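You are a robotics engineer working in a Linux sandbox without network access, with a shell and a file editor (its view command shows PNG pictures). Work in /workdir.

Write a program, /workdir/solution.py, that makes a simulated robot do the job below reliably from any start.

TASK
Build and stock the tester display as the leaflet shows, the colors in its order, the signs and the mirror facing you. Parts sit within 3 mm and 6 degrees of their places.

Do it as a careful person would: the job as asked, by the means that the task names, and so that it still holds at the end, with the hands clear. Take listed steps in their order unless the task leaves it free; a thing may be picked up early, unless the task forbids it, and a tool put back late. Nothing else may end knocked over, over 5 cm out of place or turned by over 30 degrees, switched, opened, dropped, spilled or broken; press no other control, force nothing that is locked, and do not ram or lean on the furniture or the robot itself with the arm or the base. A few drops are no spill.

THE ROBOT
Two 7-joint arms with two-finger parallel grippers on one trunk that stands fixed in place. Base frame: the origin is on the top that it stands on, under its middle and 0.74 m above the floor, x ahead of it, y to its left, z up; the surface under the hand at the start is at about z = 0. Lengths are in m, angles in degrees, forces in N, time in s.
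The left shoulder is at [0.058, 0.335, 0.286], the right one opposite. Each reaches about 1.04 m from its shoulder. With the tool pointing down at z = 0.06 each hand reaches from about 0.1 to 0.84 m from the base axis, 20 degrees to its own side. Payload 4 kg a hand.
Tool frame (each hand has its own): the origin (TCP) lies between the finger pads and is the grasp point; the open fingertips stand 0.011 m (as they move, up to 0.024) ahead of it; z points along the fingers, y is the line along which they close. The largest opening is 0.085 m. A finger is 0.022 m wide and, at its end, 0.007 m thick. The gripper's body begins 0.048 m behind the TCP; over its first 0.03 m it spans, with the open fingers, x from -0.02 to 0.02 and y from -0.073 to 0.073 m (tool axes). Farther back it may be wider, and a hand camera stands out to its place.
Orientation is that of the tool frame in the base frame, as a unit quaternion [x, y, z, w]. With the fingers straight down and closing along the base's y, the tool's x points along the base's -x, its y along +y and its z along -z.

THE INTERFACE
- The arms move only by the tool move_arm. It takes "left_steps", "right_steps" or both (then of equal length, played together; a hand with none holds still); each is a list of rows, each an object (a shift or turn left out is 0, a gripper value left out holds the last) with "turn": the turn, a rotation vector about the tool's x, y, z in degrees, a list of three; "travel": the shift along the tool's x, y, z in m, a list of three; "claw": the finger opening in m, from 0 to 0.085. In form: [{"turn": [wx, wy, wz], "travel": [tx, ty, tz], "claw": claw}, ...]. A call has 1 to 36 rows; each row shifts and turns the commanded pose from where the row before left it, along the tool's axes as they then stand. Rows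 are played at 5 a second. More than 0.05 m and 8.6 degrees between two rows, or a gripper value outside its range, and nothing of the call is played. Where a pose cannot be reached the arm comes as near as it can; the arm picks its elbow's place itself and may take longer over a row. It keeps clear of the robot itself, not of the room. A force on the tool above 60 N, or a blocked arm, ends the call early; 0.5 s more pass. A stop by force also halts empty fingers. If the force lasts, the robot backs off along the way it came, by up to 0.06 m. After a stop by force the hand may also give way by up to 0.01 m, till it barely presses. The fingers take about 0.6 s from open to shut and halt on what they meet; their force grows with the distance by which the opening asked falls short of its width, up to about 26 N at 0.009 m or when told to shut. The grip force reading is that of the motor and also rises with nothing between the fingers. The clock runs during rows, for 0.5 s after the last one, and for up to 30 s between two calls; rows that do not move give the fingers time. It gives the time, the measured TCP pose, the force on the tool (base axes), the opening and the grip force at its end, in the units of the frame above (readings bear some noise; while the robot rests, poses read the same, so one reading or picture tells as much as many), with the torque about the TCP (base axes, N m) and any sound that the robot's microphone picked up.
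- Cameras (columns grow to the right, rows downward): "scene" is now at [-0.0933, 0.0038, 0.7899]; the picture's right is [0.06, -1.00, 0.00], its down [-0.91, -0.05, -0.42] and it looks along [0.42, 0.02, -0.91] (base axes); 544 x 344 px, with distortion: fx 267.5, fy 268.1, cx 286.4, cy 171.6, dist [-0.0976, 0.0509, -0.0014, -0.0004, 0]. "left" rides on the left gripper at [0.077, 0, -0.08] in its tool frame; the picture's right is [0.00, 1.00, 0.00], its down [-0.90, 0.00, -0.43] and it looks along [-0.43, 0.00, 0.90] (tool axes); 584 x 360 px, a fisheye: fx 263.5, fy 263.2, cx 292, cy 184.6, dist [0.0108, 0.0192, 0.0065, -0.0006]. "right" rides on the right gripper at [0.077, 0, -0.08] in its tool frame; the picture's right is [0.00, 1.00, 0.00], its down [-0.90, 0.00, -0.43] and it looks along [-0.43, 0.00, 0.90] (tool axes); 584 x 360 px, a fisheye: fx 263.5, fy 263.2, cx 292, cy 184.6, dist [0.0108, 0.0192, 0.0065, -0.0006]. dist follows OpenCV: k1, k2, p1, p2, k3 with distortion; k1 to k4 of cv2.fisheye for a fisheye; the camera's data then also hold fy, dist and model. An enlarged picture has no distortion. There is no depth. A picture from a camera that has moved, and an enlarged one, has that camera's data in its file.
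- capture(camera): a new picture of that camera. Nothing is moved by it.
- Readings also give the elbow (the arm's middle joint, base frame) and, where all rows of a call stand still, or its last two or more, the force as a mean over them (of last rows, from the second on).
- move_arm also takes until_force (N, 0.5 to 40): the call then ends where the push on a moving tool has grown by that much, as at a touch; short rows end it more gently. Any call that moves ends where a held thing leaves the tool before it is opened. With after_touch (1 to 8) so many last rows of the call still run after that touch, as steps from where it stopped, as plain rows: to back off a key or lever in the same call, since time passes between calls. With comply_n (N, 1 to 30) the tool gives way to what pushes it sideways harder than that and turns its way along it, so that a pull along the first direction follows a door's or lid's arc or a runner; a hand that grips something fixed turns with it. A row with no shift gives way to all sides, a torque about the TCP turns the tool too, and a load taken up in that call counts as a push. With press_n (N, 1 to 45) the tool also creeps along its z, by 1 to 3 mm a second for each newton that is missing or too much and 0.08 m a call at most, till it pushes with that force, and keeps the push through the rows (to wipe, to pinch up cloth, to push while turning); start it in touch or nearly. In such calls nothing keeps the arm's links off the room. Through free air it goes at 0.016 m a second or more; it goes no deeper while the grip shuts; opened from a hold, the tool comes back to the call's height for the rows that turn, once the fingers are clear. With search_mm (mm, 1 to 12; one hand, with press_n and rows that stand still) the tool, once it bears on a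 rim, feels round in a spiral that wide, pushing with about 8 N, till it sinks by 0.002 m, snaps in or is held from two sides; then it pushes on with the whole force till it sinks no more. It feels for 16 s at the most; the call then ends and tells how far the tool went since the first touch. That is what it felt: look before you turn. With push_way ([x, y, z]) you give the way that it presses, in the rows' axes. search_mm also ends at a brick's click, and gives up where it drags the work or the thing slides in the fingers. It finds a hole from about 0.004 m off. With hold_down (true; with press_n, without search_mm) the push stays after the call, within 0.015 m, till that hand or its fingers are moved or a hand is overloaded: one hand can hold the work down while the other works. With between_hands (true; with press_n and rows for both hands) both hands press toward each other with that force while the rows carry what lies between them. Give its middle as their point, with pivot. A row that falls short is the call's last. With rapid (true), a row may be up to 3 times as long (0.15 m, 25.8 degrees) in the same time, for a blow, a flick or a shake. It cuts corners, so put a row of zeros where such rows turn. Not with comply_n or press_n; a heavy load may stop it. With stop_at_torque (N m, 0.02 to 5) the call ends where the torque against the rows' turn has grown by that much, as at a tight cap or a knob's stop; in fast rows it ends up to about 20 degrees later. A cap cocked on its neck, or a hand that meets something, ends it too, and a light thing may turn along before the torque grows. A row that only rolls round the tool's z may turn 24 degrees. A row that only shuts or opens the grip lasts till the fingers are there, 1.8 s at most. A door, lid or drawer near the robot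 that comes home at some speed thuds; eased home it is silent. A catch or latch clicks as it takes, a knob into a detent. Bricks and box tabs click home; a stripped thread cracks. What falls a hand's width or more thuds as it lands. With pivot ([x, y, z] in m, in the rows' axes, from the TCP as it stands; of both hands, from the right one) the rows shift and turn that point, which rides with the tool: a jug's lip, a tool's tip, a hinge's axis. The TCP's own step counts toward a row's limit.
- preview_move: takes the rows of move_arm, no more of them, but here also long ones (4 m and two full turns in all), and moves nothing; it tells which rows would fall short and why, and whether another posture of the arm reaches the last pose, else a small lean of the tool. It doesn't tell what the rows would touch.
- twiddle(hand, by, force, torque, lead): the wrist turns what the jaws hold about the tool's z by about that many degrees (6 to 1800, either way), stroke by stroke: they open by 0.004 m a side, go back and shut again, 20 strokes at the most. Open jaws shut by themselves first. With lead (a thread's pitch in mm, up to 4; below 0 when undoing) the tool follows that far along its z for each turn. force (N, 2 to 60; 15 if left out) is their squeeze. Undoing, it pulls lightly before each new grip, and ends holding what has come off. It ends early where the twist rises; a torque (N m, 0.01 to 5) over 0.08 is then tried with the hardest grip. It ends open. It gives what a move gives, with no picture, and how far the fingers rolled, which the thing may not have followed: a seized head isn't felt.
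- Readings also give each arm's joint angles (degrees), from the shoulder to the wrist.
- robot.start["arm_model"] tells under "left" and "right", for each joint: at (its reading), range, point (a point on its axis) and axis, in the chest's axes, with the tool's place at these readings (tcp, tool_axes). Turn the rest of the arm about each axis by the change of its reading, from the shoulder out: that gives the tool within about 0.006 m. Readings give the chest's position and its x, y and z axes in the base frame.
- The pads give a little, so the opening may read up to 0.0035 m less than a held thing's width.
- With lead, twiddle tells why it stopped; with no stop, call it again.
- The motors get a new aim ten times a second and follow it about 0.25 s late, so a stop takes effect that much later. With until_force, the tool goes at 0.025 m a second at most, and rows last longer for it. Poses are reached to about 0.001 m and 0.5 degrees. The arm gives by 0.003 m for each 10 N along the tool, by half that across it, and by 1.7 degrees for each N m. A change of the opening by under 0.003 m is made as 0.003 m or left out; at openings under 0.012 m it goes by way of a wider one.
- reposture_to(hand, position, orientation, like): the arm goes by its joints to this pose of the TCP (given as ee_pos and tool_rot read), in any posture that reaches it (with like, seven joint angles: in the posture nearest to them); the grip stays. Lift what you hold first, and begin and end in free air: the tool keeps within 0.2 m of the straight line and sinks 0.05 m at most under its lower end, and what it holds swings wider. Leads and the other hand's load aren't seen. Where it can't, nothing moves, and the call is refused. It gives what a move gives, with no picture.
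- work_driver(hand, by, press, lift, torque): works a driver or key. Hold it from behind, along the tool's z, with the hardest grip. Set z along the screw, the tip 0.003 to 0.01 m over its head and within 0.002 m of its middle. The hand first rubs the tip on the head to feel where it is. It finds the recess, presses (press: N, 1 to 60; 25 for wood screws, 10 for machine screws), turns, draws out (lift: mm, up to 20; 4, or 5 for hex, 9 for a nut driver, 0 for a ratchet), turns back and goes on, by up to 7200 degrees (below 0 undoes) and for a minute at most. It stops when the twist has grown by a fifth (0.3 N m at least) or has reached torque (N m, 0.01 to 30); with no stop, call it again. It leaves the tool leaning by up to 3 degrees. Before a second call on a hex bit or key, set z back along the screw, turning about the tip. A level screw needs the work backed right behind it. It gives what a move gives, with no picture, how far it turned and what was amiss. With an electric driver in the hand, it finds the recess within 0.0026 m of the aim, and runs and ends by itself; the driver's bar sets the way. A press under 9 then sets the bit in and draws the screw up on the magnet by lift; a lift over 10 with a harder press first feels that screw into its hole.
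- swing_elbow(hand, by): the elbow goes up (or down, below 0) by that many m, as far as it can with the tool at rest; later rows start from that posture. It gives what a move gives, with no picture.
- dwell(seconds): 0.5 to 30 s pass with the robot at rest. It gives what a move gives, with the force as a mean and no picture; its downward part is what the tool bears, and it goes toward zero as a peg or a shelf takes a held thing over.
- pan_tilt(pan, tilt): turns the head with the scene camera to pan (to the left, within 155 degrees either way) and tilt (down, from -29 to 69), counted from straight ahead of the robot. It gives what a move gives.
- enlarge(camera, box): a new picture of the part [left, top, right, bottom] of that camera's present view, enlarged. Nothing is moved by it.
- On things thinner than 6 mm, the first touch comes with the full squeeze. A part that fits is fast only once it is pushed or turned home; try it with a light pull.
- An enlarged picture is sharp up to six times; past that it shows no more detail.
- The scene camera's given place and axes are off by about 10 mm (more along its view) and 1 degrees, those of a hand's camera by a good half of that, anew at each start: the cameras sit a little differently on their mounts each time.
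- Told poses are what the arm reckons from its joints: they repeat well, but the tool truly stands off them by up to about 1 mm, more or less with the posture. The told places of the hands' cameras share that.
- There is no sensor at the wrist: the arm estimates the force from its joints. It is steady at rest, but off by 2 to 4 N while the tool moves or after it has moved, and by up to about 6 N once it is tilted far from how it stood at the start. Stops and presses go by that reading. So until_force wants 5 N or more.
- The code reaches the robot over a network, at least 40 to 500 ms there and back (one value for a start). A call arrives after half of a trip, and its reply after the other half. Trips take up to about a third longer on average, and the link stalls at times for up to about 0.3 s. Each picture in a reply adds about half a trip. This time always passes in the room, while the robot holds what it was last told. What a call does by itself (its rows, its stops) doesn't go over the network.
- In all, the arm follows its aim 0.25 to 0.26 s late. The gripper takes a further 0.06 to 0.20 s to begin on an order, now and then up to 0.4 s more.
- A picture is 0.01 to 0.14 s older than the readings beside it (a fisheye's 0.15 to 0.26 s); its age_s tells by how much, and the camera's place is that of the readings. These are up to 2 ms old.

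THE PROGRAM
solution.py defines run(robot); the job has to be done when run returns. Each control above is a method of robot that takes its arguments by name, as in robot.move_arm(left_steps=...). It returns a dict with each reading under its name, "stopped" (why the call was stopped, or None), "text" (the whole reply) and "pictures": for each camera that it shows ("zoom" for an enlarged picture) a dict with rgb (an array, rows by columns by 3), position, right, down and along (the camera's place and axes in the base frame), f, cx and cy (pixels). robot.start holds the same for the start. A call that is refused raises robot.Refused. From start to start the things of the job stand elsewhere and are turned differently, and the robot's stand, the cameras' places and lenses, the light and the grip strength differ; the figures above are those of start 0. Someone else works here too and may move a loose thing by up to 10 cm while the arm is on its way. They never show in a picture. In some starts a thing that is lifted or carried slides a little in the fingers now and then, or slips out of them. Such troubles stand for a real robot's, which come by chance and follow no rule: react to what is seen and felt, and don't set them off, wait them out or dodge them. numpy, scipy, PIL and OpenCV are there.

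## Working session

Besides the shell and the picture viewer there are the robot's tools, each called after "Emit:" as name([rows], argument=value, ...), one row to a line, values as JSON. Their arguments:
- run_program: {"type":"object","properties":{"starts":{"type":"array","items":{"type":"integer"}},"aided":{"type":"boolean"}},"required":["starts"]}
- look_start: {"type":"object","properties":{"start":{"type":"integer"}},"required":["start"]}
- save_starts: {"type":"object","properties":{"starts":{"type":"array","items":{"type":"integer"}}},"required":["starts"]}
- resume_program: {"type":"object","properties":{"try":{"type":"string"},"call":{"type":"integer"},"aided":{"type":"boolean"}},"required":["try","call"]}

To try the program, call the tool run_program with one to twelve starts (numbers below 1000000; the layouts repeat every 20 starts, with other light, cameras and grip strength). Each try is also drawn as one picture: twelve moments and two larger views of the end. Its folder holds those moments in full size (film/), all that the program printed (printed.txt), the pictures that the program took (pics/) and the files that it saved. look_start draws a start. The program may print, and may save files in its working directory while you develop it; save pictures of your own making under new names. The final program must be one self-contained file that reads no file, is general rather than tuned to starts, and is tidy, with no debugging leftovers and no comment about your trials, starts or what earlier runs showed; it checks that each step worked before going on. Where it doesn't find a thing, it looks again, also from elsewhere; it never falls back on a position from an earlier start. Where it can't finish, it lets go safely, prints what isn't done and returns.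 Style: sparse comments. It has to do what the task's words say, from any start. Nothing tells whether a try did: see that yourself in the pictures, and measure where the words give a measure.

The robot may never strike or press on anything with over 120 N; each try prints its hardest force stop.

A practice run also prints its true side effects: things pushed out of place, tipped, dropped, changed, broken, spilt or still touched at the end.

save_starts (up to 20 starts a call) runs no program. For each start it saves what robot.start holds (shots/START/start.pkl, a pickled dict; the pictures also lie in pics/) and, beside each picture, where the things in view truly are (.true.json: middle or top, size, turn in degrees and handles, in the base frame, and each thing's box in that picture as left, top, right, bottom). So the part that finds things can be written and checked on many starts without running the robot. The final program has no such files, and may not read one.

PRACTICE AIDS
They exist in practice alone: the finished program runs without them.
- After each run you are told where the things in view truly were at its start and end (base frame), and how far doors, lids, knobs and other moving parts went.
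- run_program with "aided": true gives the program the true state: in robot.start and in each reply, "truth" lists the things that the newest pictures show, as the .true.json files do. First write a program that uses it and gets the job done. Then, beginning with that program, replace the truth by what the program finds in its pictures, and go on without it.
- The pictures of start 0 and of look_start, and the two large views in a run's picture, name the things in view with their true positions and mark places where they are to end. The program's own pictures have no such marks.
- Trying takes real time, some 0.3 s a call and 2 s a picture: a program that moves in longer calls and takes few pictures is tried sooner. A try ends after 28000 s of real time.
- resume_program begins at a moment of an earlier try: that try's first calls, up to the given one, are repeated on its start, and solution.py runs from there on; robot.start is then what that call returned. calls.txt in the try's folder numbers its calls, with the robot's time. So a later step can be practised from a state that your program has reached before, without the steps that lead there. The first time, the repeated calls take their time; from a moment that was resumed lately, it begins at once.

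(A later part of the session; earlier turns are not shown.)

```bash
cd /workdir && cat src/d_job.py
```

```text
# ---------------------------------------------------------------- the job

CRUISE = 0.27
APPROACH = 75 * MM
HOVER = 16 * MM
TOUCH, BUMP, PUSH = 6.0, 9.0, 12.0   # N
SEATED = 2.5 * MM


def viewpoint(hand, target, distance, yaw, tip):
    """A hand's pose from which target lies ahead of the fingers in its picture."""
    pose = turn(Z, yaw) @ turn(Y, tip + 180)
    sight = pose[:3, :3] @ np.array([-np.sin(14 * DEG), 0, np.cos(14 * DEG)])
    return frame(target - distance * sight - carry(pose, hand.mount[:3, 3])) @ pose


def raised(pose, height):
    return shift(z=max(0.0, height - pose[2, 3])) @ pose


class Job:
    def __init__(self, robot):
        self.link = Link(robot)
        self.scene = Camera(self.link, 'scene')
        self.hands = {name: Hand(self.link, name) for name in ('left', 'right')}
        self.parts = kit()
        self.plinth = Plinth('plinth', 0, 0, 0)

    def things(self, *without):
        """All that has a known place, as shapes with their poses."""
        return [(part.shape, part.pose) for part in (self.plinth, *self.parts)
                if part.pose is not None and part not in without]

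    # ---- getting about

    def room(self, tool, opening, things, load=None):
        """The least gap between a hand, with its load, and the things."""
        fingers = gripper(round(opening / MM))
        gap = carry(tool, np.vstack([fingers.hull, WRIST.hull]))[:, 2].min()
        for shape, pose in [*things, (BODY, np.eye(4))]:
            points = carry(inv(tool) @ pose, shape.skin)
            points = points[np.hypot(points[:, 0], points[:, 1]) < 0.2]
            gap = min(gap, fingers.gap_to(points), WRIST.gap_to(points))
            if load:
                gap = min(gap, load[0].gap_to(carry(inv(load[1]), points)))
        return gap

    def way(self, hand, start, goal, part=None, hold=None):
        """Up, across and down, as low as the things allow."""
        things, load, height = self.things(part), None, CRUISE
        opening = part.width if part else 0.085
        if part:
            load = part.shape, hold
            height = 0.05 + max(pose[2, 3] - carry(pose @ hold, part.shape.hull)[:, 2].min()
                                for pose in (start, goal))
        while True:
            across = hand.across(raised(start, height), raised(goal, height))
            if height > 0.4 or all((pose[2, 3] >= CRUISE or hand.posture(pose)[3] < JOINT_LIMITS[3])
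                                   and self.room(pose, opening, things, load) > 14 * MM
                                   for pose in trace(across, 0.02, 10)):
                return [*across, goal]
            height += 0.015

    def travel(self, hand, goal, claw=None):
        path = self.way(hand, hand.pose, goal, hand.held, hand.hold)
        if (hand.awry and not hand.held) or not hand.reaches(*path):
            note('  reposture', hand.name, hand.reading('joint angles'), show(goal))
            height = path[0][2, 3] + 0.04
            hand.go(raised(hand.pose, height))
            hand.reposture(raised(goal, height))
            path = [goal]
        hand.go(*path, claw=claw)

    def rest_pose(self, hand):
        return shift(0.36, 0.45 * hand.side, 0.32) @ turn(Z, 60 * hand.side) @ turn(Y, 180)

    def park(self, hand):
        if np.linalg.norm(hand.pose[:3, 3] - self.rest_pose(hand)[:3, 3]) > 0.02:
            self.travel(hand, self.rest_pose(hand))

    def clear_for(self, hand):
        for other in self.hands.values():
            if other is not hand:
                self.park(other)

    # ---- first looks

    def find_plinth(self):
        picture = self.scene.capture()
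        pose, score = sweep(picture, Plinth.shape, spun(shift(0.35), range(-45, 46, 3)), patch(0.35, 6 * MM), 6 * MM,
                            allowed=on_colour(picture, Plinth.mask, Plinth.marks))
        note('plinth', score, show(pose))
        self.plinth.pose = pose

    def sight_slots(self, camera, span):
        """A picture of the plinth and its pose as that picture alone shows it."""
        picture = camera.look(carry(self.plinth.pose, Plinth.shape.hull), span)
        pose, _ = sweep(picture, Plinth.slots, spun(self.plinth.pose, np.arange(-6, 6.1, 1)), patch(span, 2 * MM), 2 * MM)
        return picture, *settle(picture, [Plinth.slots], pose, spread(10, 10, 10, 2, 2, 2), reaches=(12, 8, 5, 3, 2))

    def calibrate(self, hand):
        """Finds how the hand's camera sits on its mount, from several views of the plinth."""
        pictures, seen = [], []
        for yaw, tip in ((0, 15), (0, -15), (80, -15), (40, 15)):
            self.travel(hand, viewpoint(hand, self.plinth.pose[:3, 3], 0.37, yaw * hand.side, tip))
            picture, pose, share = self.sight_slots(hand, 0.02 if pictures else 0.04)
            note(hand.name, 'view', share)
            pictures.append(picture)
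            seen.append(inv(picture.pose) @ pose)
            self.plinth.pose = shift(*pose[:2, 3]) @ turn(Z, heading(pose))
        sigma = np.r_[spread(8, 8, 8, 1, 1, 1), spread(30, 30, 1, 0.05, 0.05, 5)]

        def posed(picture, x):
            return inv(picture.told @ nudge(x[:6])) @ self.plinth.pose @ nudge(x[6:])

        def misses(x):
            return np.concatenate([(carry(posed(p, x), Plinth.shape.hull) - carry(s, Plinth.shape.hull)).ravel() / MM
                                   for p, s in zip(pictures, seen)] + [x / sigma])
        first = least_squares(misses, np.zeros(12), x_scale=sigma).x
        wobble = spread(0.25, 0.25, 0.25, 0.03, 0.03, 0.03)
        terms = [(p, Plinth.slots, lambda x, p=p, i=i: nudge(x[12 + 6 * i:18 + 6 * i]) @ posed(p, first + x[:12]), ())
                 for i, p in enumerate(pictures)]
        sigma[8] *= 0.3
        x, shares = fit(terms, np.r_[sigma, np.tile(wobble, len(pictures))], (6, 3, 2))
        x = first + x[:12]
        hand.correction = nudge(x[:6])
        self.plinth.pose = level(self.plinth.pose @ nudge(x[6:]))
        note(hand.name, shares, show(hand.correction), show(self.plinth.pose))

    def calibrate_scene(self):
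        picture, pose, share = self.sight_slots(self.scene, 0.03)
        self.scene.correction = inv(picture.told) @ self.plinth.pose @ inv(pose) @ picture.pose
        note('scene', share, show(self.scene.correction))

    def read_order(self):
        for y in (0.22, 0.0, 0.44, -0.22):
            region = carry(self.plinth.pose @ shift(0.25, y), corners((-0.1, -0.25, 0), (0.1, 0.25, 0.15)))
            found = read_leaflet(self.scene.look(region, 0))
            if found:
                break
        else:
            raise Trouble('the leaflet could not be read')
        rounds = sorted((p for p in self.parts if isinstance(p, Round)),
                        key=lambda p: (-p.seat[0, 3], -p.seat[1, 3]))
        for part, hue in zip(rounds, found[0]):
            part.paint(hue)
        note('hues', np.round(found[0]))

    def views(self):
        """Pictures of the table, each with the middle of what it shows."""
        x, y = self.plinth.pose[:2, 3]
        self.clear_for(None)
        for around in ((x, y + 0.28), (x, y - 0.29), (0.1, -0.1)):
            region = np.vstack([corners((-0.18, -0.2, 0), (0.18, 0.2, 0.06)), (0.12, 0, 0.22)])
            yield self.scene.look(carry(shift(*around), region), 0), around
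        for around in ((0.12, -0.1), (x, y - 0.29), (0.12, 0.15), (x, y + 0.28)):
            hand = self.hands['left' if around[1] > y else 'right']
            self.clear_for(hand)
            self.travel(hand, viewpoint(hand, np.r_[around, 0], 0.45, 0, 25 if around[0] < 0.25 else 5))
            yield hand.look(carry(shift(*around), corners((-0.2, -0.2, 0), (0.2, 0.2, 0))), 0), around

    def survey(self, wanted):
        """Looks over the table till the wanted parts are found."""
        waiting = sorted((p for p in self.parts if not p.fitted), key=lambda p: p.mask is None)
        for picture, around in self.views():
            for part in list(waiting):
                centre, span = around, 0.2
                if part.mask is None:
                    if self.parts[-1].pose is None:
                        continue
                    centre, span = carry(self.parts[-1].pose, (-0.07, 0, 0)), 0.09
                pose, share, score = spot(picture, part, centre, span, self.things(*waiting))
                if share > 0.55:
                    part.pose = pose
                    waiting.remove(part)
                    note('  found', part.name, round(score, 2), round(share, 2), show(pose))
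            if not set(wanted) & set(waiting):
                return

    # ---- handling

    def seat_of(self, part):
        """Where the part belongs, going by the things that carry it."""
        carriers = self.carriers(part)
        if len(carriers) == 1:
            return carriers[0].pose @ inv(carriers[0].seat) @ part.seat
        left, right = (carry(side.pose @ inv(side.seat), (part.seat[0, 3], side.seat[1, 3], part.seat[2, 3]))
                       for side in carriers)
        across = unit(left - right)
        back = unit(np.cross(across, Z))
        return frame((left + right) / 2, np.c_[back, across, np.cross(back, across)])

    def carriers(self, part):
        return [p for p in (self.plinth, *self.parts) if p.name in part.stands_on]

    def choices(self, part):
        """Hands and grips with room and reach both where the part is and at its seat, the best first."""
        def strain(hand, tool):
            return max(hand.strain(tool), hand.strain(raised(tool, CRUISE)))

        seat, things = self.seat_of(part), self.things(part)
        queue = []
        for awkward, grip in part.grips():
            there = self.room(seat @ grip, part.width + 8 * MM, things)
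            for hand in self.hands.values() if there > MM else ():
                cost = awkward + 4 * (hand.name != part.hand) + strain(hand, seat @ grip) + max(0, 4 - there / MM)
                for pose in [part.pose @ turn(Z, spin) for spin in part.spins] if cost < np.inf else ():
                    twist = abs((heading(pose @ grip) - heading(seat @ grip) + 180) % 360 - 180)
                    total = cost + strain(hand, pose @ grip) + twist / 200
                    if total < np.inf:
                        queue.append((total, len(queue), False, hand, pose, grip))
        heapq.heapify(queue)
        while queue:
            cost, index, checked, hand, pose, grip = heapq.heappop(queue)
            if any(np.linalg.norm(wrist_of(pose @ grip) - point) < 0.04 for point in part.barred):
                continue
            if checked:
                yield hand, pose, grip
                continue
            here = min(self.room(pose @ grip @ shift(z=-back), part.width + part.room, things)
                       for back in (0, APPROACH))
            if here > 2 * MM:
                heapq.heappush(queue, (cost + max(0, 7 - here / MM), index, True, hand, pose, grip))

    def choose(self, part):
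        """Brings a hand over the part, for the best grip that the arm can play through."""
        seat = self.seat_of(part)
        hover = seat @ shift(z=part.depth + HOVER)
        for hand, pose, grip in itertools.islice(self.choices(part), 6):
            tool = pose @ grip
            near, lifted = tool @ shift(z=-APPROACH), shift(z=part.sunk + 0.02) @ tool
            note('  grip', hand.name, 'yaw', round(heading(tool) % 360 - 180), round(heading(hover @ grip) % 360 - 180), 'lean', round(180 - lean(tool)), hand.posture(tool).round(), hand.posture(seat @ grip).round())
            self.clear_for(hand)
            self.travel(hand, raised(near, CRUISE), claw=min(part.width + part.room, 0.085))
            if hand.awry:
                hand.reposture(hand.pose)
            if hand.reaches(near, tool, *self.way(hand, lifted, hover @ grip, part, inv(grip)), seat @ grip):
                part.pose = pose
                return hand, grip
            part.barred.append(wrist_of(tool))
        raise Trouble(f'the {part.name} is out of reach')

    def check_on(self, hand, part, span):
        """Looks at a waiting part again and makes sure that it is still about there."""
        picture = hand.look(carry(part.pose, part.shape.hull), span + 3 * MM)
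        others = self.things(part)
        turns = (0,) if isinstance(part, Round) else np.arange(-4, 4.1, 1)
        pose, score = sweep(picture, part.showing[0], spun(part.pose, turns), patch(span, MM), MM, others, crop=True)
        pose, share = settle(picture, part.showing, pose,
                             spread(2, 2, 0.7, *part.wobble), others, reaches=(8, 4, 3, 2))
        note('  look', round(score, 2), round(share, 2), show(pose))
        if share < 0.45:
            raise Trouble(f'the {part.name} is not where it was')
        part.pose = pose

    def pick(self, hand, part, grip):
        self.check_on(hand, part, 15 * MM)
        if hand.pose[2, 3] - part.pose[2, 3] > part.touch[2] + APPROACH + 0.04:
            hand.go(part.pose @ grip @ shift(z=-APPROACH), until_force=BUMP)
            self.check_on(hand, part, 8 * MM)
        hand.go(part.pose @ grip @ shift(z=-0.03), until_force=BUMP)
        self.check_on(hand, part, 4 * MM)
        hand.go(part.pose @ grip, pace=5 * MM, until_force=BUMP)
        hand.claw(0)
        note('  width', hand.opening / MM, hand.reading('joint angles'))
        if not -3.5 * MM < hand.opening - part.width < 3 * MM:
            hand.claw(part.width + part.room)
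            raise Trouble(f'the fingers missed the {part.name}')
        hold = inv(hand.pose) @ part.pose
        hand.held, hand.hold, part.pose = part, hold, None
        hand.go(shift(z=part.sunk + 0.02) @ hand.pose, pace=8 * MM)
        self.gauge(hand)

    def gauge(self, hand):
        """Measures how the part lies in the fingers, where it may have slid."""
        part = hand.held
        for points in (part.shape.hull, *part.details):
            picture = hand.look(carry(hand.pose @ hand.hold, points), 8 * MM)
            tool = hand.tool_at(picture)
            pose, share = in_fingers(picture, part, tool, hand.hold)
            note('  hold', round(share, 2), show(inv(tool) @ pose @ inv(hand.hold)))
            hand.hold = inv(tool) @ pose

    def sight(self, hand, part):
        """Measures the display from over the held part's seat."""
        built = [self.plinth] + [p for p in self.parts if p.fitted]
        carriers = self.carriers(part)
        seat = self.seat_of(part)
        picture = hand.look(carry(seat, corners((-0.07, -0.11, part.depth), (0.07, 0.11, part.depth))))
        load = [(part.shape, hand.tool_at(picture) @ hand.hold)]
        members = [(shape, p.pose, self.things(p) + load)
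                   for p in (carriers if len(carriers) == 1 else built) for shape in p.shapes]
        move, share = settle_together(picture, members, seat, spread(2, 2, 0.7, 0.2, 0.2, 0.5), (12, 8, 4, 2))
        note('  sight', round(share, 2), show(inv(seat) @ move @ seat))
        for p in built:
            p.pose = move @ p.pose

    def line_up(self, hand, goal):
        """Brings the part's feet over the goal as closely as the aim's steps allow."""
        part = hand.held
        steps = np.array(list(itertools.product(*[range(-n, n + 1) for n in (3, 3, 2, 2, 2, 1)])))
        turns = Rotation.from_rotvec(steps[:, 3:] * AIM_STEP[3:]).as_matrix()
        for attempt in range(6):
            tool = hand.pose
            held = tool @ hand.hold
            feet = (carry(held, part.feet) - tool[:3, 3]) @ turns.transpose(0, 2, 1)
            feet = carry(inv(goal), feet + (tool[:3, 3] + steps[:, :3] * MM)[:, None]) - part.feet
            miss = np.abs(feet[..., :2]).max((1, 2))
            slant = np.linalg.norm(np.cross(turns @ held[:3, 2], goal[:3, 2]), axis=1)
            cost = miss + 0.6 * slant * part.depth + 0.1 * np.abs(feet[..., 2]).max(1)
            cost += 0.02 * MM * np.count_nonzero(steps, axis=1)
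            best = cost.argmin()
            note('  line', show(inv(goal) @ held), steps[best], round(miss[best] / MM, 2))
            now = len(steps) // 2
            if best == now or cost[now] < part.play * (0.6 + 0.08 * attempt):
                break
            hand.step(steps[best])

    def ease_in(self, hand, seat):
        """Lowers the part under a force limit; tells whether it came down on its seat."""
        def left():
            return (inv(seat) @ hand.pose @ hand.hold)[2, 3]

        for limit in (TOUCH, PUSH):
            stopped = hand.move(shift(z=-left() - 4.5 * MM) @ hand.pose, pace=MM, until_force=limit)
            note('  down', bool(stopped), show(inv(seat) @ hand.pose @ hand.hold), hand.reading('contact_force'))
            if left() < SEATED or left() > hand.held.depth - 1.5 * MM:
                break
        return left() < SEATED

    def insert(self, hand, part):
        self.travel(hand, self.seat_of(part) @ shift(*part.aside, part.depth + HOVER) @ inv(hand.hold))
        for attempt in range(4):
            self.gauge(hand)
            self.sight(hand, part)
            seat = self.seat_of(part)
            above = seat @ shift(z=part.depth + 2.5 * MM)
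            hand.go(above @ inv(hand.hold), pace=5 * MM, until_force=TOUCH)
            self.line_up(hand, above)
            if self.ease_in(hand, seat):
                break
            hand.move(raised(hand.pose, (above @ inv(hand.hold))[2, 3] + 8 * MM), seat @ shift(*part.aside, part.depth + HOVER) @ inv(hand.hold), pace=4 * MM)
        else:
            raise Trouble(f'the {part.name} would not go in')
        part.pose, hand.held = hand.pose @ hand.hold, None
        hand.claw(part.width + 8 * MM)
        hand.move(hand.pose @ shift(z=-0.05), pace=0.01)
        picture = hand.look(carry(part.pose, part.shape.hull))
        pose, share = settle(picture, part.shapes, part.pose, spread(1, 1, 2, *part.wobble), self.things(part))
        note('  seated', round(share, 2), show(inv(seat) @ pose))
        part.pose, part.fitted = pose, True

    def prepare(self):
        for hand in self.hands.values():
            x, y, _ = hand.pose[:3, 3]
            hand.move(frame((min(x, 0.4), y, 0.32), hand.pose[:3, :3]))
        for hand in self.hands.values():
            hand.reposture(self.rest_pose(hand))
        self.find_plinth()
        for hand in self.hands.values():
            self.calibrate(hand)
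            self.park(hand)
        self.calibrate_scene()
        self.read_order()
        self.survey(self.parts)

    def install(self, part):
        for attempt in range(4):
            try:
                if attempt:
                    self.survey([part])
                hand, grip = self.choose(part)
                self.pick(hand, part, grip)
                self.insert(hand, part)
                return True
            except Dropped:
                note('DROPPED')
                hand.held = None
                hand.capture()
                self.scene.capture()
                self.clear_for(None)
                for picture, _ in itertools.islice(self.views(), 3):
                    pass
                self.scene.look(carry(self.plinth.pose, Plinth.shape.hull), 0.08)
                return False
            except Trouble as trouble:
                note('TROUBLE', trouble)
                if any(h.held for h in self.hands.values()):
                    return False
        return True

    def build(self):
        for part in self.parts:
            if not part.fitted and not self.install(part):
                return
        self.clear_for(None)

    def run(self):
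        self.prepare()
        self.build()


def run(robot):
    Job(robot).run()
```

```bash
cd /workdir && cat src/z_dev.py && cat build.sh && cat tmp/dev.py && cat tmp/su.py && cat tmp/ed.py && ls tmp runs
```

```text
import pickle as _pickle
np.set_printoptions(precision=2, suppress=True, linewidth=200)
note = print
def show(pose):
    return offset_of(pose) / spread(1, 1, 1, 1, 1, 1)
class _Spy:
    def __init__(s, robot):
        s._r, s.start, s.Refused, s.log = robot, robot.start, robot.Refused, [('start', {}, robot.start)]
    def __getattr__(s, name):
        def f(**k):
            r = getattr(s._r, name)(**k)
            s.log.append((name, k, r))
            for p in r.get('pictures', {}).values(): p['call'] = len(s.log) - 1
            if r.get('stopped'): print('   [%d] stopped:' % (len(s.log) - 1), r['stopped'][:70])
            if 'leant' in r['text']: print('   [%d] LEANT' % (len(s.log) - 1))
            snd = [l for l in r['text'].split('\n') if 'sound' in l or 'heard' in l or 'microphone' in l]
            if snd: print('   [%d]' % (len(s.log) - 1), snd)
            return r
        return f
_fits = []
_settle = settle_together
def settle_together(p, members, pivot, sigma, reaches):
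    got = _settle(p, members, pivot, sigma, reaches)
    marks = []
    for shape, pose, blockers in members:
        seen = inv(p.pose) @ got[0] @ pose
        pts, found, normals, strength = p.find_edges(shape, seen, 3, blockers)
        at = p.image_of(carry(seen, pts))
        marks.append(np.c_[at, ((at - found) * normals).sum(1), strength])
    _fits.append(dict(call=p.data.get('call'), marks=np.vstack(marks), before=members[0][1], after=got[0] @ members[0][1], share=got[1],
                      correction=inv(p.told) @ p.pose, tool=[b[1] for b in p.blockers]))
    return got
_states = {}
def _state(job):
    cams = [job.scene, *job.hands.values()]
    return dict(parts=[{k: copy.deepcopy(v) for k, v in vars(p).items() if k not in ('shape', 'mask', 'outline')} for p in (job.plinth, *job.parts)],
                cams=[dict(correction=c.correction, balance=c.balance, mounts=getattr(c, 'mounts', [])[-9:],
                           lens={**c.lens, 'rgb': c.lens['rgb'].shape}) for c in cams],
                held=[(job.parts.index(h.held) if h.held else None, h.hold) for h in job.hands.values()])
def _restore(spy, st):
    spy.start = dict(st['now'], **spy.start)
    spy.start['pictures'] = {n: {**c['lens'], 'rgb': np.full(c['lens']['rgb'], 99, np.uint8)} for n, c in zip(('scene', 'left', 'right'), st['cams'])}
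    job = Job(spy)
    for p, d in zip((job.plinth, *job.parts), st['parts']):
        vars(p).update(d)
        if 'hue' in d: p.paint(d['hue'])
    for c, d in zip([job.scene, *job.hands.values()], st['cams']):
        c.correction, c.balance, c.mounts = d['correction'], d['balance'], d['mounts']
    for h, (i, hold) in zip(job.hands.values(), st['held']):
        h.held, h.hold = (None if i is None else job.parts[i]), hold
    return job
def _marked(name):
    inner = getattr(Job, name)
    def outer(job, *a):
        n = len(job.link.robot.log) - 1
        _states[n + _BASE[0]] = dict(_state(job), now={k: v for k, v in job.link.now.items() if k not in ('pictures', 'truth')})
        print('==' if name == 'install' else '  --', name, [x.name for x in a if hasattr(x, 'name')], 'after call', n + _BASE[0], 'log', n, 'wall %d cpu %d sim %d' % (_time.time() - _T0, _time.process_time(), job.link.now['time']))
        return inner(job, *a)
    setattr(Job, name, outer)
import time as _time
_T0, _BASE = _time.time(), [0]
for _n in ('install', 'insert'): _marked(_n)
_run = run
def run(robot):
    spy = _Spy(robot)
    try:
        if 'RESUME' in globals():
            _BASE[0] = RESUME[1]
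            job = _restore(spy, _pickle.load(open('/workdir/runs/%s/states.pkl' % RESUME[0], 'rb'))[RESUME[1]])
            resumed(job) if 'resumed' in globals() else job.build()
        else:
            _run(spy)
    finally:
        print('END wall %d cpu %d' % (_time.time() - _T0, _time.process_time()))
        _pickle.dump(spy.log, open('log.pkl', 'wb'))
        _pickle.dump(_fits, open('fits.pkl', 'wb'))
        _pickle.dump(_states, open('states.pkl', 'wb'))
#!/bin/sh
cd /workdir && cat src/a_geom.py src/b_parts.py src/c_arm.py src/c_look.py src/d_job.py $1 src/z_dev.py > solution.py && python -m pyflakes solution.py 2>/dev/null; python -c "import ast;ast.parse(open('/workdir/solution.py').read())"
import sys,pickle,glob,os,numpy as np,cv2
sys.path.insert(0,'/workdir/tmp')
from lib import sheet
np.set_printoptions(precision=2,suppress=True,linewidth=200)
src=''.join(open(f'/workdir/src/{n}.py').read() for n in ('a_geom','b_parts','c_arm','c_look','d_job','z_dev'))
exec(compile(src,'solution','exec'),globals())
class Run:
    def __init__(s,name):
        d=f'/workdir/runs/{name}/'
        s.log,s.fits,s.states=(pickle.load(open(d+f+'.pkl','rb')) for f in ('log','fits','states'))
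        s.cams=s.states[max(s.states)]['cams'] if s.states else None
    def now(s,call):
        now={}
        for n,k,r in s.log[:call+1]: now.update(r)
        return now
    def job(s,call,at=None):
        class R: Refused=RuntimeError; start={}
        st=s.states[max(c for c in s.states if c<=call)]
        job=_restore(R(),st); job.link.now=s.now(call if at is None else at); return job
    def pic(s,call):
        job=s.job(max(call,min(s.states)),call); n,k,r=s.log[call]
        cam={'scene':job.scene,**job.hands}[k['camera']]
        return job,cam,cam.picture(list(r['pictures'].values())[0])
    def fit(s,call): return [f for f in s.fits if f['call']==call][-1]
    def truth(s,call,name,near):
        ts=[t for t in s.log[call][2].get('truth',[]) if name in t['name']]
        return min(ts,key=lambda t:np.linalg.norm(np.array(t['centre'])-near)) if ts else None
    def stage(s,name):
        """calls at which install / insert of a part began"""
        out=[]
        f=[p for p in ('notes.txt','printed.txt') if os.path.exists(s.dir+p)]
def overlay(p,members,scale=2):
    im=np.uint8(np.clip((np.clip(p.rgb,0,255)/255.)**.8*255,0,255)); im=cv2.resize(im,None,fx=scale,fy=scale,interpolation=cv2.INTER_CUBIC)
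    for shape,pose,blockers in members:
        seen=inv(p.pose)@pose
        pts,found,normals,strength=p.find_edges(shape,seen,3,blockers)
        at=p.image_of(carry(seen,pts)); r=((at-found)*normals).sum(1)
        for (u,v),rr,s in zip(at,r,strength):
            cv2.circle(im,(int((scale*u+(scale-1)/2)*8),int((scale*v+(scale-1)/2)*8)),7*scale,(0,255,0) if abs(rr)<1.2 and s>1.5 else (255,0,0) if s>1.5 else (0,160,255),-1,cv2.LINE_AA,3)
    return im
def installs(run):
    """(part name, first call, last call)"""
    d=f'/workdir/runs/{run}/'; f=d+'notes.txt' if os.path.exists(d+'notes.txt') else d+'printed.txt'
    L=[(l.split("'")[1],int(l.split(' log ')[1].split()[0])) for l in open(f) if l.startswith('== install')]
    return [(n,a,b) for (n,a),(_,b) in zip(L,L[1:]+[(0,10**6)])]
import sys,re,glob,os
import numpy as np
for d in sorted(glob.glob('/workdir/runs/%s_start*'%sys.argv[1]),key=lambda s:int(s.split('start')[1])):
    f=d+'/notes.txt' if os.path.exists(d+'/notes.txt') else d+'/printed.txt'
    part='prep'; out=[]
    for l in open(f):
        l=l.rstrip()
        if l.startswith('== install'): part=l.split("'")[1]+'@'+l.split('after call ')[1].split()[0]
        v=re.search(r'\[([-\d. e+]+)\]',l)
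        try: v=np.array(v.group(1).split(),float)
        except: v=None
        w=l.split()
        flag=False
        if not w: continue
        if w[0]=='hold': flag=float(w[1])<0.55 or np.abs(v[:3]).max()>2.2 or np.abs(v[3:]).max()>1.5
        elif w[0]=='sight': flag=float(w[1])<0.7 or np.abs(v[:3]).max()>1.8
        elif w[0]=='look': flag=float(w[2])<0.55
        elif w[0]=='down': flag=v[2]>2.2 or v[2]<-2 or w[1]=='False'
        elif w[0]=='seated': flag=float(w[1])<0.55 or np.abs(v[:3]).max()>2
        elif w[0] in('TROUBLE','DROPPED','reposture','preview') or 'LEANT' in l or 'thud' in l or 'Error' in l or 'Not done' in l: flag=True
        if flag: out.append('   %-18s %s'%(part,l.strip()[:int(sys.argv[2]) if len(sys.argv)>2 else 110]))
    print(os.path.basename(d)); print('\n'.join(out))
def sub(path, old, new, count=1):
    s=open(path).read()
    assert old in s, (path, old)
    open(path,'w').write(s.replace(old,new,count))
def cut(path, a, b, new):
    s=open(path).read()
    i=s.index(a); k=s.index(b,i) if b else len(s)
    open(path,'w').write(s[:i]+new+s[k:])
A,B,C,L,J,D=[f'/workdir/src/{n}.py' for n in ('a_geom','b_parts','c_arm','c_look','d_job','z_dev')]
runs:
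002_start1
003_start0
004_start0
005_start0
006_start0
007_start0
008_start15
008_start2
009_start0
010_start0
011_start0
011_start15
012_start15
013_start0
013_start15
014_start15
015_start1
015_start11
015_start12
015_start13
015_start15
015_start2
015_start3
015_start4
015_start5
015_start6
015_start7
015_start8

tmp:
G.pkl
S.pkl
a.png
all.txt
b.png
cams0.pkl
cams0b.pkl
dev.py
dims.py
dims2.py
ed.py
exp1.py
exp2.py
exp3.py
g1.py
g2.py
g3.py
g4.py
g5.py
head.py
leaf.png
lg.py
lib.py
m0.png
m18.png
m9.png
mkstate.py
mont.py
ov.py
s1.py
s2.py
s3.py
s4.py
sh.py
slips.py
su.py
sw.py
t1.py
t2.py
t3.py
t4.py
t_find.py
t_mirror.py
t_room.py
t_tester.py
tr.py
```

```bash
cd /workdir && cat tmp/g2.py; cat tmp/s4.py; cat tmp/slips.py; ls runs/015 | head -30; ls runs/015/* | head -40
```

```text
exec(open('/workdir/tmp/dev.py').read())
import time
G=pickle.load(open('/workdir/tmp/G.pkl','rb'))
def load(g):
    part=[q for q in kit() if q.name==g['name']][0]
    if g['hue'] is not None: part.paint(g['hue'])
    return part,Picture(g['data'],g['corr'],g['bal'],[(gripper(round(g['opening']/MM)),g['tool'])])
if __name__=='__main__':
  want=sys.argv[1].split(','); pert=float(sys.argv[2]) if len(sys.argv)>2 else 0
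  for w in want:
    rows=[];seen=set();t0=time.time()
    for g in G:
        if not g['name'].startswith(w) and not g['name'].endswith(w) or (w in('tester','pot') and 'tier' in g['name']): continue
        key=(g['run'],g['name'])
        if key not in seen: first=g['hold']
        elif len(sys.argv)<=3: continue
        seen.add(key)
        part,p=load(g)
        pose,share=in_fingers(p,part,g['tool'],shift(z=-pert*MM)@first)
        d=show(inv(g['tool'])@pose@inv(first))
        mid=carry(pose,(part.shape.hull.min(0)+part.shape.hull.max(0))/2)
        e=g['tool'][:3,:3].T@(mid-g['truth']['centre'])/MM
        rows.append(np.r_[share,d,e])
        if np.abs(e).max()>1.9 or share<.6: print('   ',g['run'],g['call'],g['name'],rows[-1])
    rows=np.array(rows); print(w,len(rows),'mean',np.median(rows,0),'\n      std',rows.std(0),'minshare',rows[:,0].min().round(2),'t',round((time.time()-t0)/len(rows),2))
__name__='x'; exec(open('/workdir/tmp/s2.py').read())
rim=Shape(warm,1.5*MM).box(-80,80,-130,130,0,22,rounding=float(sys.argv[2])).box(60,78,-91,91,10,48,drawn=False)
ims=[]
for s in S:
    if s['name'] not in sys.argv[1].split(','): continue
    job,hand,part,p=load(s); seat=job.seat_of(part); pl=job.plinth
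    bl=job.things(pl)+[(part.shape,hand.tool_at(p)@hand.hold)]
    tr=shift(*s['plinth'][:2])@part.seat
    stark=Plinth.slots.starkest(carry(inv(pl.pose),p.pose[:3,3]))
    out=[]
    for shapes in ([stark],[rim],[stark,rim],[Plinth.slots,rim]):
        m,sh=settle_together(p,[(a,pl.pose,bl) for a in shapes],seat,spread(2,2,.7,.2,.2,.3),(10,6,3,2))
        out.append('%.2f %s'%(sh,show(inv(tr)@m@seat)[[0,1,2,5]]))
        if len(shapes)==2 and shapes[0] is stark: ims.append(overlay(p,[(a,m@pl.pose,bl) for a in shapes]))
    print(s['run'][9:],s['name'][:6],*out)
sheet(ims[:8],4,'/workdir/tmp/a.png',470)
import sys,pickle,glob,os,numpy as np
from scipy.spatial.transform import Rotation as Ro
np.set_printoptions(precision=1,suppress=True,linewidth=200)
tot=0
for d in sorted(sum([glob.glob('/workdir/runs/%s_start*'%a) for a in sys.argv[1:]],[]),key=lambda s:(s.split('_start')[0],int(s.split('start')[1]))):
    if not os.path.exists(d+'/log.pkl'): continue
    log=pickle.load(open(d+'/log.pkl','rb')); held=None; out=[]; prev=None
    for i,(n,k,r) in enumerate(log):
        T=r.get('truth')
        if T is None: continue
        if prev is not None and held is None:
            for t in prev:
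                same=[u for u in T if u['name']==t['name']]
                if len(same)==sum(u['name']==t['name'] for u in prev) and 'towel' not in t['name']:
                    dd=min(np.linalg.norm(np.subtract(u['centre'],t['centre'])) for u in same)
                    if dd>0.005: out.append('%d %s moved %d mm from %s'%(i,t['name'],dd*1000,t['centre']))
        prev=T
        if n!='move_arm': continue
        h='left' if 'left_steps' in k else 'right'; rows=k[h+'_steps']
        R=Ro.from_quat(r[h+'_tool_rot']).as_matrix(); p=np.array(r[h+'_ee_pos'])
        cl=[x['claw'] for x in rows if 'claw' in x]
        if cl and cl[0]==0 and T:
            t=min([t for t in T if 'tray' not in t['name'] and 'plinth' not in t['name']],key=lambda t:np.linalg.norm(np.array(t['centre'])-p)-(0.08 if 'header' in t['name'] and r[h+'_grip_width']<0.01 else 0))
            held=[t['name'],R.T@(np.array(t['centre'])-p),i]; tot+=1
        elif cl: held=None
        elif held:
            ts=[t for t in T if t['name']==held[0]]
            if ts:
                rel=min((R.T@(np.array(t['centre'])-p) for t in ts),key=lambda v:np.linalg.norm(v-held[1]))
                if np.linalg.norm(rel-held[1])>0.0028:
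                    out.append('%d %s (+%d, %d rows) slid %s w %.1f'%(i,held[0],i-held[2],len(rows),(rel-held[1])*1000,r[h+'_grip_width']*1000)); held[1]=rel
    print(os.path.basename(d),'; '.join(out)[:600])
print(tot,'carries')ls: cannot access 'runs/015': No such file or directory
ls: cannot access 'runs/015/*': No such file or directory
```

```bash
cd /workdir && cat tmp/s2.py tmp/g1.py; python tmp/g2.py side,tier,mirror,tester,pot,small,header 5 2>&1 | tail -40
```

```text
exec(open('/workdir/tmp/dev.py').read())
S=pickle.load(open('/workdir/tmp/S.pkl','rb'))
def load(s):
    class R: Refused=RuntimeError; start={}
    job=_restore(R(),s['st']); job.link.now=s['now']; hand=job.hands[s['hand']]; hand.hold=s['hold']
    return job,hand,hand.held,hand.picture(s['data'])
if __name__=='__main__':
  ims=[]
  for s in S:
    if s['name'] not in sys.argv[1].split(','): continue
    job,hand,part,p=load(s); seat=job.seat_of(part)
    load_=[(part.shape,hand.tool_at(p)@hand.hold)]
    members=[(shape,q.pose,job.things(q)+load_) for q in job.carriers(part) for shape in q.shapes]
    stark=[(sh.starkest(carry(inv(po),p.pose[:3,3])),po,b) for sh,po,b in members]
    m1,sh1=settle_together(p,stark,seat,spread(2,2,.7,.2,.2,.5),(12,8,4,2))
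    m2,sh2=settle_together(p,[(a,m1@po,b) for a,po,b in members],m1@seat,spread(1,1,.5,.2,.2,.5),(2,2))
    tr=shift(*s['plinth'][:2])@part.seat
    print(s['run'][4:],s['name'],'prior',show(inv(tr)@seat)[:3],'old %.2f'%s['share'],show(inv(tr)@s['old']@seat)[[0,1,2,5]],'stark %.2f'%sh1,show(inv(tr)@m1@seat)[[0,1,2,5]],'all %.2f'%sh2,show(inv(tr)@m2@m1@seat)[[0,1,2,5]])
    ims.append(overlay(p,[(a,m2@m1@po,b) for a,po,b in members]))
  sheet(ims[:8],4,'/workdir/tmp/a.png',470)
exec(open('/workdir/tmp/dev.py').read())
import time
def gauges(runs):
    out=[]
    for run in runs:
        R=Run(run)
        for name,a,b in installs(run):
            for f in R.fits:
                if not a<f['call']<=b or R.log[f['call']][1]['camera']=='scene': continue
                now=R.now(f['call']); h=R.log[f['call']][1]['camera']
                job,cam,p=R.pic(f['call']); part=[q for q in job.parts if q.name==name][0]
                tool=cam.tool_at(p)
                if abs(cam.opening-part.width)<.0035 and np.linalg.norm(carry(inv(tool)@f['before'],part.touch))<.025:
                    t=R.truth(f['call'],'',carry(f['before'],(part.shape.hull.min(0)+part.shape.hull.max(0))/2))
                    out.append(dict(run=run,call=f['call'],name=name,hue=getattr(part,'hue',None),data=p.data,corr=cam.correction,bal=cam.balance,tool=tool,opening=cam.opening,hold=inv(tool)@f['before'],old=f['after'],truth=t))
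    return out
G=gauges(['015_start%d'%i for i in (1,2,3,4,6,7,8,11,12,15)])
pickle.dump(G,open('/workdir/tmp/G.pkl','wb')); print(len(G))
    015_start2 79 right side [ 0.98  0.54 -0.25 -0.35 -0.08 -0.1   0.1   2.18 -0.69  0.61]
side 20 mean [ 0.98  0.11 -0.26 -0.19 -0.06 -0.19  0.02  0.26 -0.12 -0.45] 
      std [0.06 0.38 0.38 1.76 0.27 0.14 0.13 0.73 0.51 0.55] minshare 0.71 t 0.16
tier 20 mean [ 0.94  0.31 -0.01  0.04  0.08 -0.11  0.02  0.29  0.06 -0.31] 
      std [0.04 0.4  0.35 0.14 0.14 0.05 0.08 0.65 0.45 0.45] minshare 0.88 t 0.24
    015_start8 150 mirror [ 0.57  0.8  -0.27 -0.98  0.08 -0.7   1.29  1.07 -0.22 -0.62]
    015_start12 151 mirror [ 0.65  0.49  0.83 -0.32  0.26  0.27  0.1   1.96  0.86  0.72]
    015_start15 153 mirror [ 0.59  0.8   0.44 -0.55 -0.02 -0.62  0.19  1.05  1.3  -0.89]
mirror 9 mean [ 0.65  0.16  0.44 -0.15  0.08 -0.08  0.1   1.05  0.44  0.  ] 
      std [0.04 0.42 0.48 0.49 0.5  0.33 0.38 0.53 0.56 0.54] minshare 0.57 t 0.24
    015_start1 232 tester 2 [ 0.94 -0.71  0.8   0.92  0.46  0.04 -0.    1.92  0.31 -1.05]
    015_start2 183 tester 4 [ 0.92 -0.06 -0.33  1.23 -0.09 -0.07  0.    0.2  -0.63 -1.98]
    015_start2 205 tester 3 [ 0.68  0.02 -0.85  0.63 -0.27 -0.17 -0.   -0.22 -0.6  -2.05]
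    015_start3 176 tester 4 [ 0.82 -0.61  0.71  1.13  0.39  0.01 -0.    2.3  -0.46 -1.17]
    015_start3 221 tester 2 [ 0.93 -0.53 -0.3   0.98  0.09 -0.08 -0.    1.96 -0.13 -0.81]
    015_start6 190 tester 3 [ 0.86 -0.61  0.75  1.1   0.33  0.05  0.    0.1   1.35 -1.93]
    015_start7 170 tester 4 [ 0.89 -1.09  1.05  0.91  0.47  0.12  0.    1.84  2.04 -0.8 ]
    015_start7 218 tester 2 [ 0.94 -0.76  1.28  0.85  0.68  0.01 -0.    2.22  1.2  -0.44]
    015_start7 242 tester 1 [ 0.8  -0.31  1.27  0.61  0.25 -0.05 -0.    2.01  1.17 -1.1 ]
    015_start12 176 tester 4 [ 0.86 -0.12  1.42  0.18  1.06 -0.25  0.    2.03  1.05 -0.25]
    015_start12 203 tester 3 [ 0.55 -0.12  0.96  0.75  0.7   0.12  0.    1.61  1.37  0.83]
    015_start12 226 tester 2 [ 0.95 -0.76  0.52  1.3   0.46  0.23 -0.    2.31  0.45 -0.09]
    015_start12 264 tester 1 [ 0.93 -0.22  0.84  0.53  0.68 -0.21  0.    2.46  1.45 -0.02]
    015_start15 226 tester 2 [ 0.94  0.38  0.54  0.19  0.32 -0.47  0.    2.12  0.59 -1.34]
tester 36 mean [ 0.9  -0.34  0.54  0.86  0.38 -0.04 -0.    1.36  0.65 -0.99] 
      std [0.09 0.46 0.61 0.36 0.38 0.22 0.   0.81 0.75 0.6 ] minshare 0.55 t 0.16
    015_start3 271 pot 1 [ 0.82 -0.02 -0.08 -0.01 -0.1   0.06 -0.    2.03  0.53 -0.65]
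    015_start7 266 pot 1 [ 1.   -0.23  1.3   0.11 -0.04  0.11 -0.    1.2   2.17 -0.24]
    015_start7 309 pot 3 [ 0.71 -0.43  0.37 -0.03 -0.26  0.02 -0.    2.2   0.11  0.07]
pot 24 mean [ 0.83  0.04  0.34  0.02 -0.02  0.06 -0.    0.86  0.37 -0.1 ] 
      std [0.07 0.31 0.52 0.18 0.21 0.11 0.   0.97 0.69 0.49] minshare 0.71 t 0.17
    015_start3 339 small sign [ 0.96  0.14  0.22  0.03 -0.07 -0.66  0.03  2.17  0.27  0.04]
small 9 mean [ 0.94 -0.44  0.22  0.32 -0.29 -0.33 -0.2   0.27  0.42  0.27] 
      std [0.01 0.46 0.36 0.27 0.17 0.17 0.18 0.78 0.73 0.69] minshare 0.93 t 0.19
    015_start2 368 header sign [ 0.98  1.31  0.   -3.65 -0.05 -0.05  0.04  0.18 -0.64 -3.94]
    015_start6 370 header sign [ 1.   -1.05  1.04  3.28  0.36  0.27  0.19 -1.55  0.15  2.64]
header 8 mean [1.   0.02 0.29 0.6  0.14 0.02 0.18 0.19 0.02 0.99] 
      std [0.01 0.64 0.33 1.87 0.14 0.11 0.06 0.96 0.55 1.91] minshare 0.98 t 0.12
```

```bash
cd /workdir && ls runs/015_start2 runs/015_start2/film; head -c 5000 runs/015_start2/printed.txt
```

```text
runs/015_start2:
calls.txt
film
film.png
fits.pkl
log.pkl
pics
printed.txt
solution.py
states.pkl

runs/015_start2/film:
00_0s.png
01_22s.png
02_68s.png
03_93s.png
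04_120s.png
05_152s.png
06_216s.png
07_272s.png
08_340s.png
09_427s.png
10_596s.png
11_680s.png
plinth 0.8154770677516543 [336.   4.   0.   0.   0.   0.]
left view 0.9976303317535545
left view 1.0
left view 0.990521327014218
left view 0.995260663507109
left 0.9940758293838863 [-2.9  -3.52  1.93 -0.46  0.34  0.57] [337.93   8.68  -0.49   0.     0.    -0.  ]
right view 1.0
right view 1.0
right view 1.0
right view 0.9976303317535545
right 0.9988151658767772 [ 3.9   0.35 -1.27  0.34 -0.38  0.43] [337.2    9.37  -0.     0.     0.    -0.14]
scene 0.995260663507109 [-1.87  5.06 -1.89  0.64 -0.19  0.54]
hues [337.  39. 132. 231. 357.  22. 269.]
  found left side 0.78 1.0 [309.95 207.57   4.01   0.     0.    -0.19]
  found right side 0.78 0.98 [438.77 206.89   3.94   0.01  -0.    -0.2 ]
  found pot tier 0.91 1.0 [375.08 366.81   4.84   0.22  -0.21 -90.36]
  found tester tier 0.93 1.0 [374.54 283.89   4.83   0.21  -0.21 -90.37]
  found tester 4 0.7 0.77 [ 331.7  -254.28    3.89    0.01   -0.01   -0.  ]
  found tester 3 0.68 0.89 [ 331.31 -358.32    3.98    0.01   -0.01    0.  ]
  found tester 2 0.78 0.95 [ 331.82 -202.47    3.86    0.01   -0.01   -0.  ]
  found tester 1 0.75 0.92 [ 331.45 -306.39    4.01    0.02   -0.01    0.  ]
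  found pot 1 0.87 0.96 [ 266.87 -280.33    3.86    0.     -0.02    0.  ]
  found pot 2 0.88 0.96 [ 266.69 -352.41    3.86   -0.     -0.01    0.  ]
  found header sign 0.83 1.0 [ 451.37 -281.03    4.21    0.04   -0.01   -0.23]
  found mirror 0.75 0.92 [ 391.64 -340.77    4.02    0.01    0.03   -1.66]
  found small sign 0.82 0.65 [ 388.1  -223.98    3.93    0.     -0.      0.24]
  found pot 3 0.84 0.94 [  83.62 -120.62    3.79   -0.01   -0.01   -0.  ]
== install ['left side'] after call 41 log 41 wall 89 cpu 10 sim 61
  grip left yaw 90 90 lean 0 [-15.  35. -55. 130.  50.  39.  13.] [  1.  39. -50. 117.  44.  44.  11.]
  look 0.84 1.0 [310.72 207.04   3.67   0.12   0.03  -0.31]
  look 0.84 1.0 [310.97 206.77   3.54   0.1    0.06  -0.31]
  look 0.83 1.0 [310.94 206.36   3.54   0.12   0.09  -0.28]
  width 55.0 [ -9.7  32.7 -44.8 129.3  42.4  33.9  22.8]
  hold 0.88 [-0.15 -0.59 -0.08 -0.35  0.26  0.07]
  -- insert ['left', 'left side'] after call 53 log 53 wall 113 cpu 10 sim 89
  hold 0.83 [-0.19  0.08  0.13 -0.08  0.05 -0.07]
  sight 0.98 [ 0.76 -0.98 -0.54  0.05 -0.01  0.06]
  line [ 0.6  -0.07 -0.08 -0.24  0.05  0.44] [ 0  0  0  0  1 -1] 0.22
  line [-0.3   0.42 -0.03 -0.24  0.54 -0.53] [-1  0  0  0 -2  1] 0.19
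  line [-0.1  -0.27 -0.55 -0.32 -0.52  0.04] [ 0 -1  0  2  0  0] 0.11
  line [-0.3  -0.23 -0.99  0.57 -0.6  -0.04] [ 1  1  1 -1  1  0] 0.18
  line [ 0.7   0.43  0.24  0.25 -0.11  0.04] [ 0 -1  0  1  1  0] 0.08
  line [-0.   -0.07  0.19  0.73  0.37  0.04] [0 0 0 0 0 0] 0.1
   [64] stopped: stopped in row 21 (left hand): the force on the tool changed by as muc
  down True [0.09 0.02 0.15 0.81 0.29 0.04] [ 0.8 -0.2  0.1]
  seated 0.99 [0.05 0.19 0.08 0.29 0.08 0.17]
== install ['right side'] after call 67 log 67 wall 142 cpu 11 sim 109
  grip left yaw 90 90 lean 0 [-13.  43. -46. 108.  41.  48.  35.] [ 32.  50. -40.  87.  36.  57.   8.]
  look 0.84 1.0 [438.65 206.66   3.49   0.12   0.01  -0.28]
  look 0.84 1.0 [438.71 206.26   3.57   0.09   0.07  -0.3 ]
  look 0.85 0.99 [438.73 206.31   3.49   0.15   0.09  -0.28]
  width 55.0 [-12.1  43.3 -44.3 107.   40.3  47.2  36.6]
  hold 0.87 [ 0.42 -0.27 -0.25 -0.08 -0.07  0.04]
  -- insert ['left', 'right side'] after call 79 log 79 wall 172 cpu 11 sim 129
  hold 0.93 [-0.25  0.11  0.2   0.01  0.1  -0.01]
  sight 0.99 [ 0.07 -0.26 -0.18 -0.01  0.01  0.01]
  line [ 0.38  0.41  0.18  0.16 -0.23 -0.08] [-1 -1  0  1 -1  0] 0.09
  line [-0.31 -0.59  0.41  0.65 -0.4  -0.08] [ 1  0 -1  1  1  0] 0.09
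  line [-0.31  0.01 -0.79  1.22  0.17 -0.09] [1 0 0 0 1 0] 0.07
  line [ 0.59 -0.19 -0.44  1.22  0.66 -0.09] [-2  1  1 -1 -2  0] 0.25
  line [-0.02  0.31  0.1   0.65 -0.39  0.32] [ 0  0  0 -1  0 -1] 0.19
  line [-0.01  0.05 -0.    0.16 -0.4  -0.16] [0 0 0 0 0 0] 0.16
   [90] stopped: stopped in row 20 (left hand): the force on the tool changed by as muc
  down True [-0.21  0.08  0.34  0.16  0.09 -0.24] [ 0.4  0.3 -0.2]
  seated 0.97 [-0.17  0.05  0.07  0.16  0.06 -0.18]
== install ['pot tier'] after call 93 log 93 wall 205 cpu 12 sim 151
  grip left yaw 180 90 lean 0 [-39.  42. -47. 131.  62.  34. -57.] [ 22.  43. -46. 112.  44.  45.  -3.]
  look 0.94 0.99 [376.19 366.96   4.24  -0.15  -0.13  89.66]
  look 0.91 0.97 [376.42 367.18   3.86  -0.04   0.03  89.65]
  look 0.88 0.95 [376.4  367.4    3.74  -0.08   0.1   89.64]
  width 51.9 [-38.1  42.2 -43.6 129.5  60.7  32.  -53. ]
  hold 0.89 [ 0.53 -0.   -0.21 -0.17 -0.05  0.02]
  -- insert ['left', 'pot tier'] after call 107 log 107 wall 237 cpu 12 sim 180
  hold 0.94 [ 0.06 -0.05  0.12 -0.02 -0.04  0.  ]
  sight 0.78 [-0.65 -0.49 -0.03  0.    0.02 -0.03]
  line [0.7  0.6  0.38 0.05 0.11 0.23] [-1 -1  0  0 -1  0] 0.51
  line [-0.49 -0.3  -0.02  0.05 -0.38  0.23] [1 0 0 0 2 0] 0.52
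  line [ 0.4  -0.5   0.69  0.05  0.59  0.23] [-1  0 -1  0 -2  0] 0.6
  line [-0.89 -0.9  -0.62  0.05 -0.38  0.23] [1 1 1 0 1 0]
```

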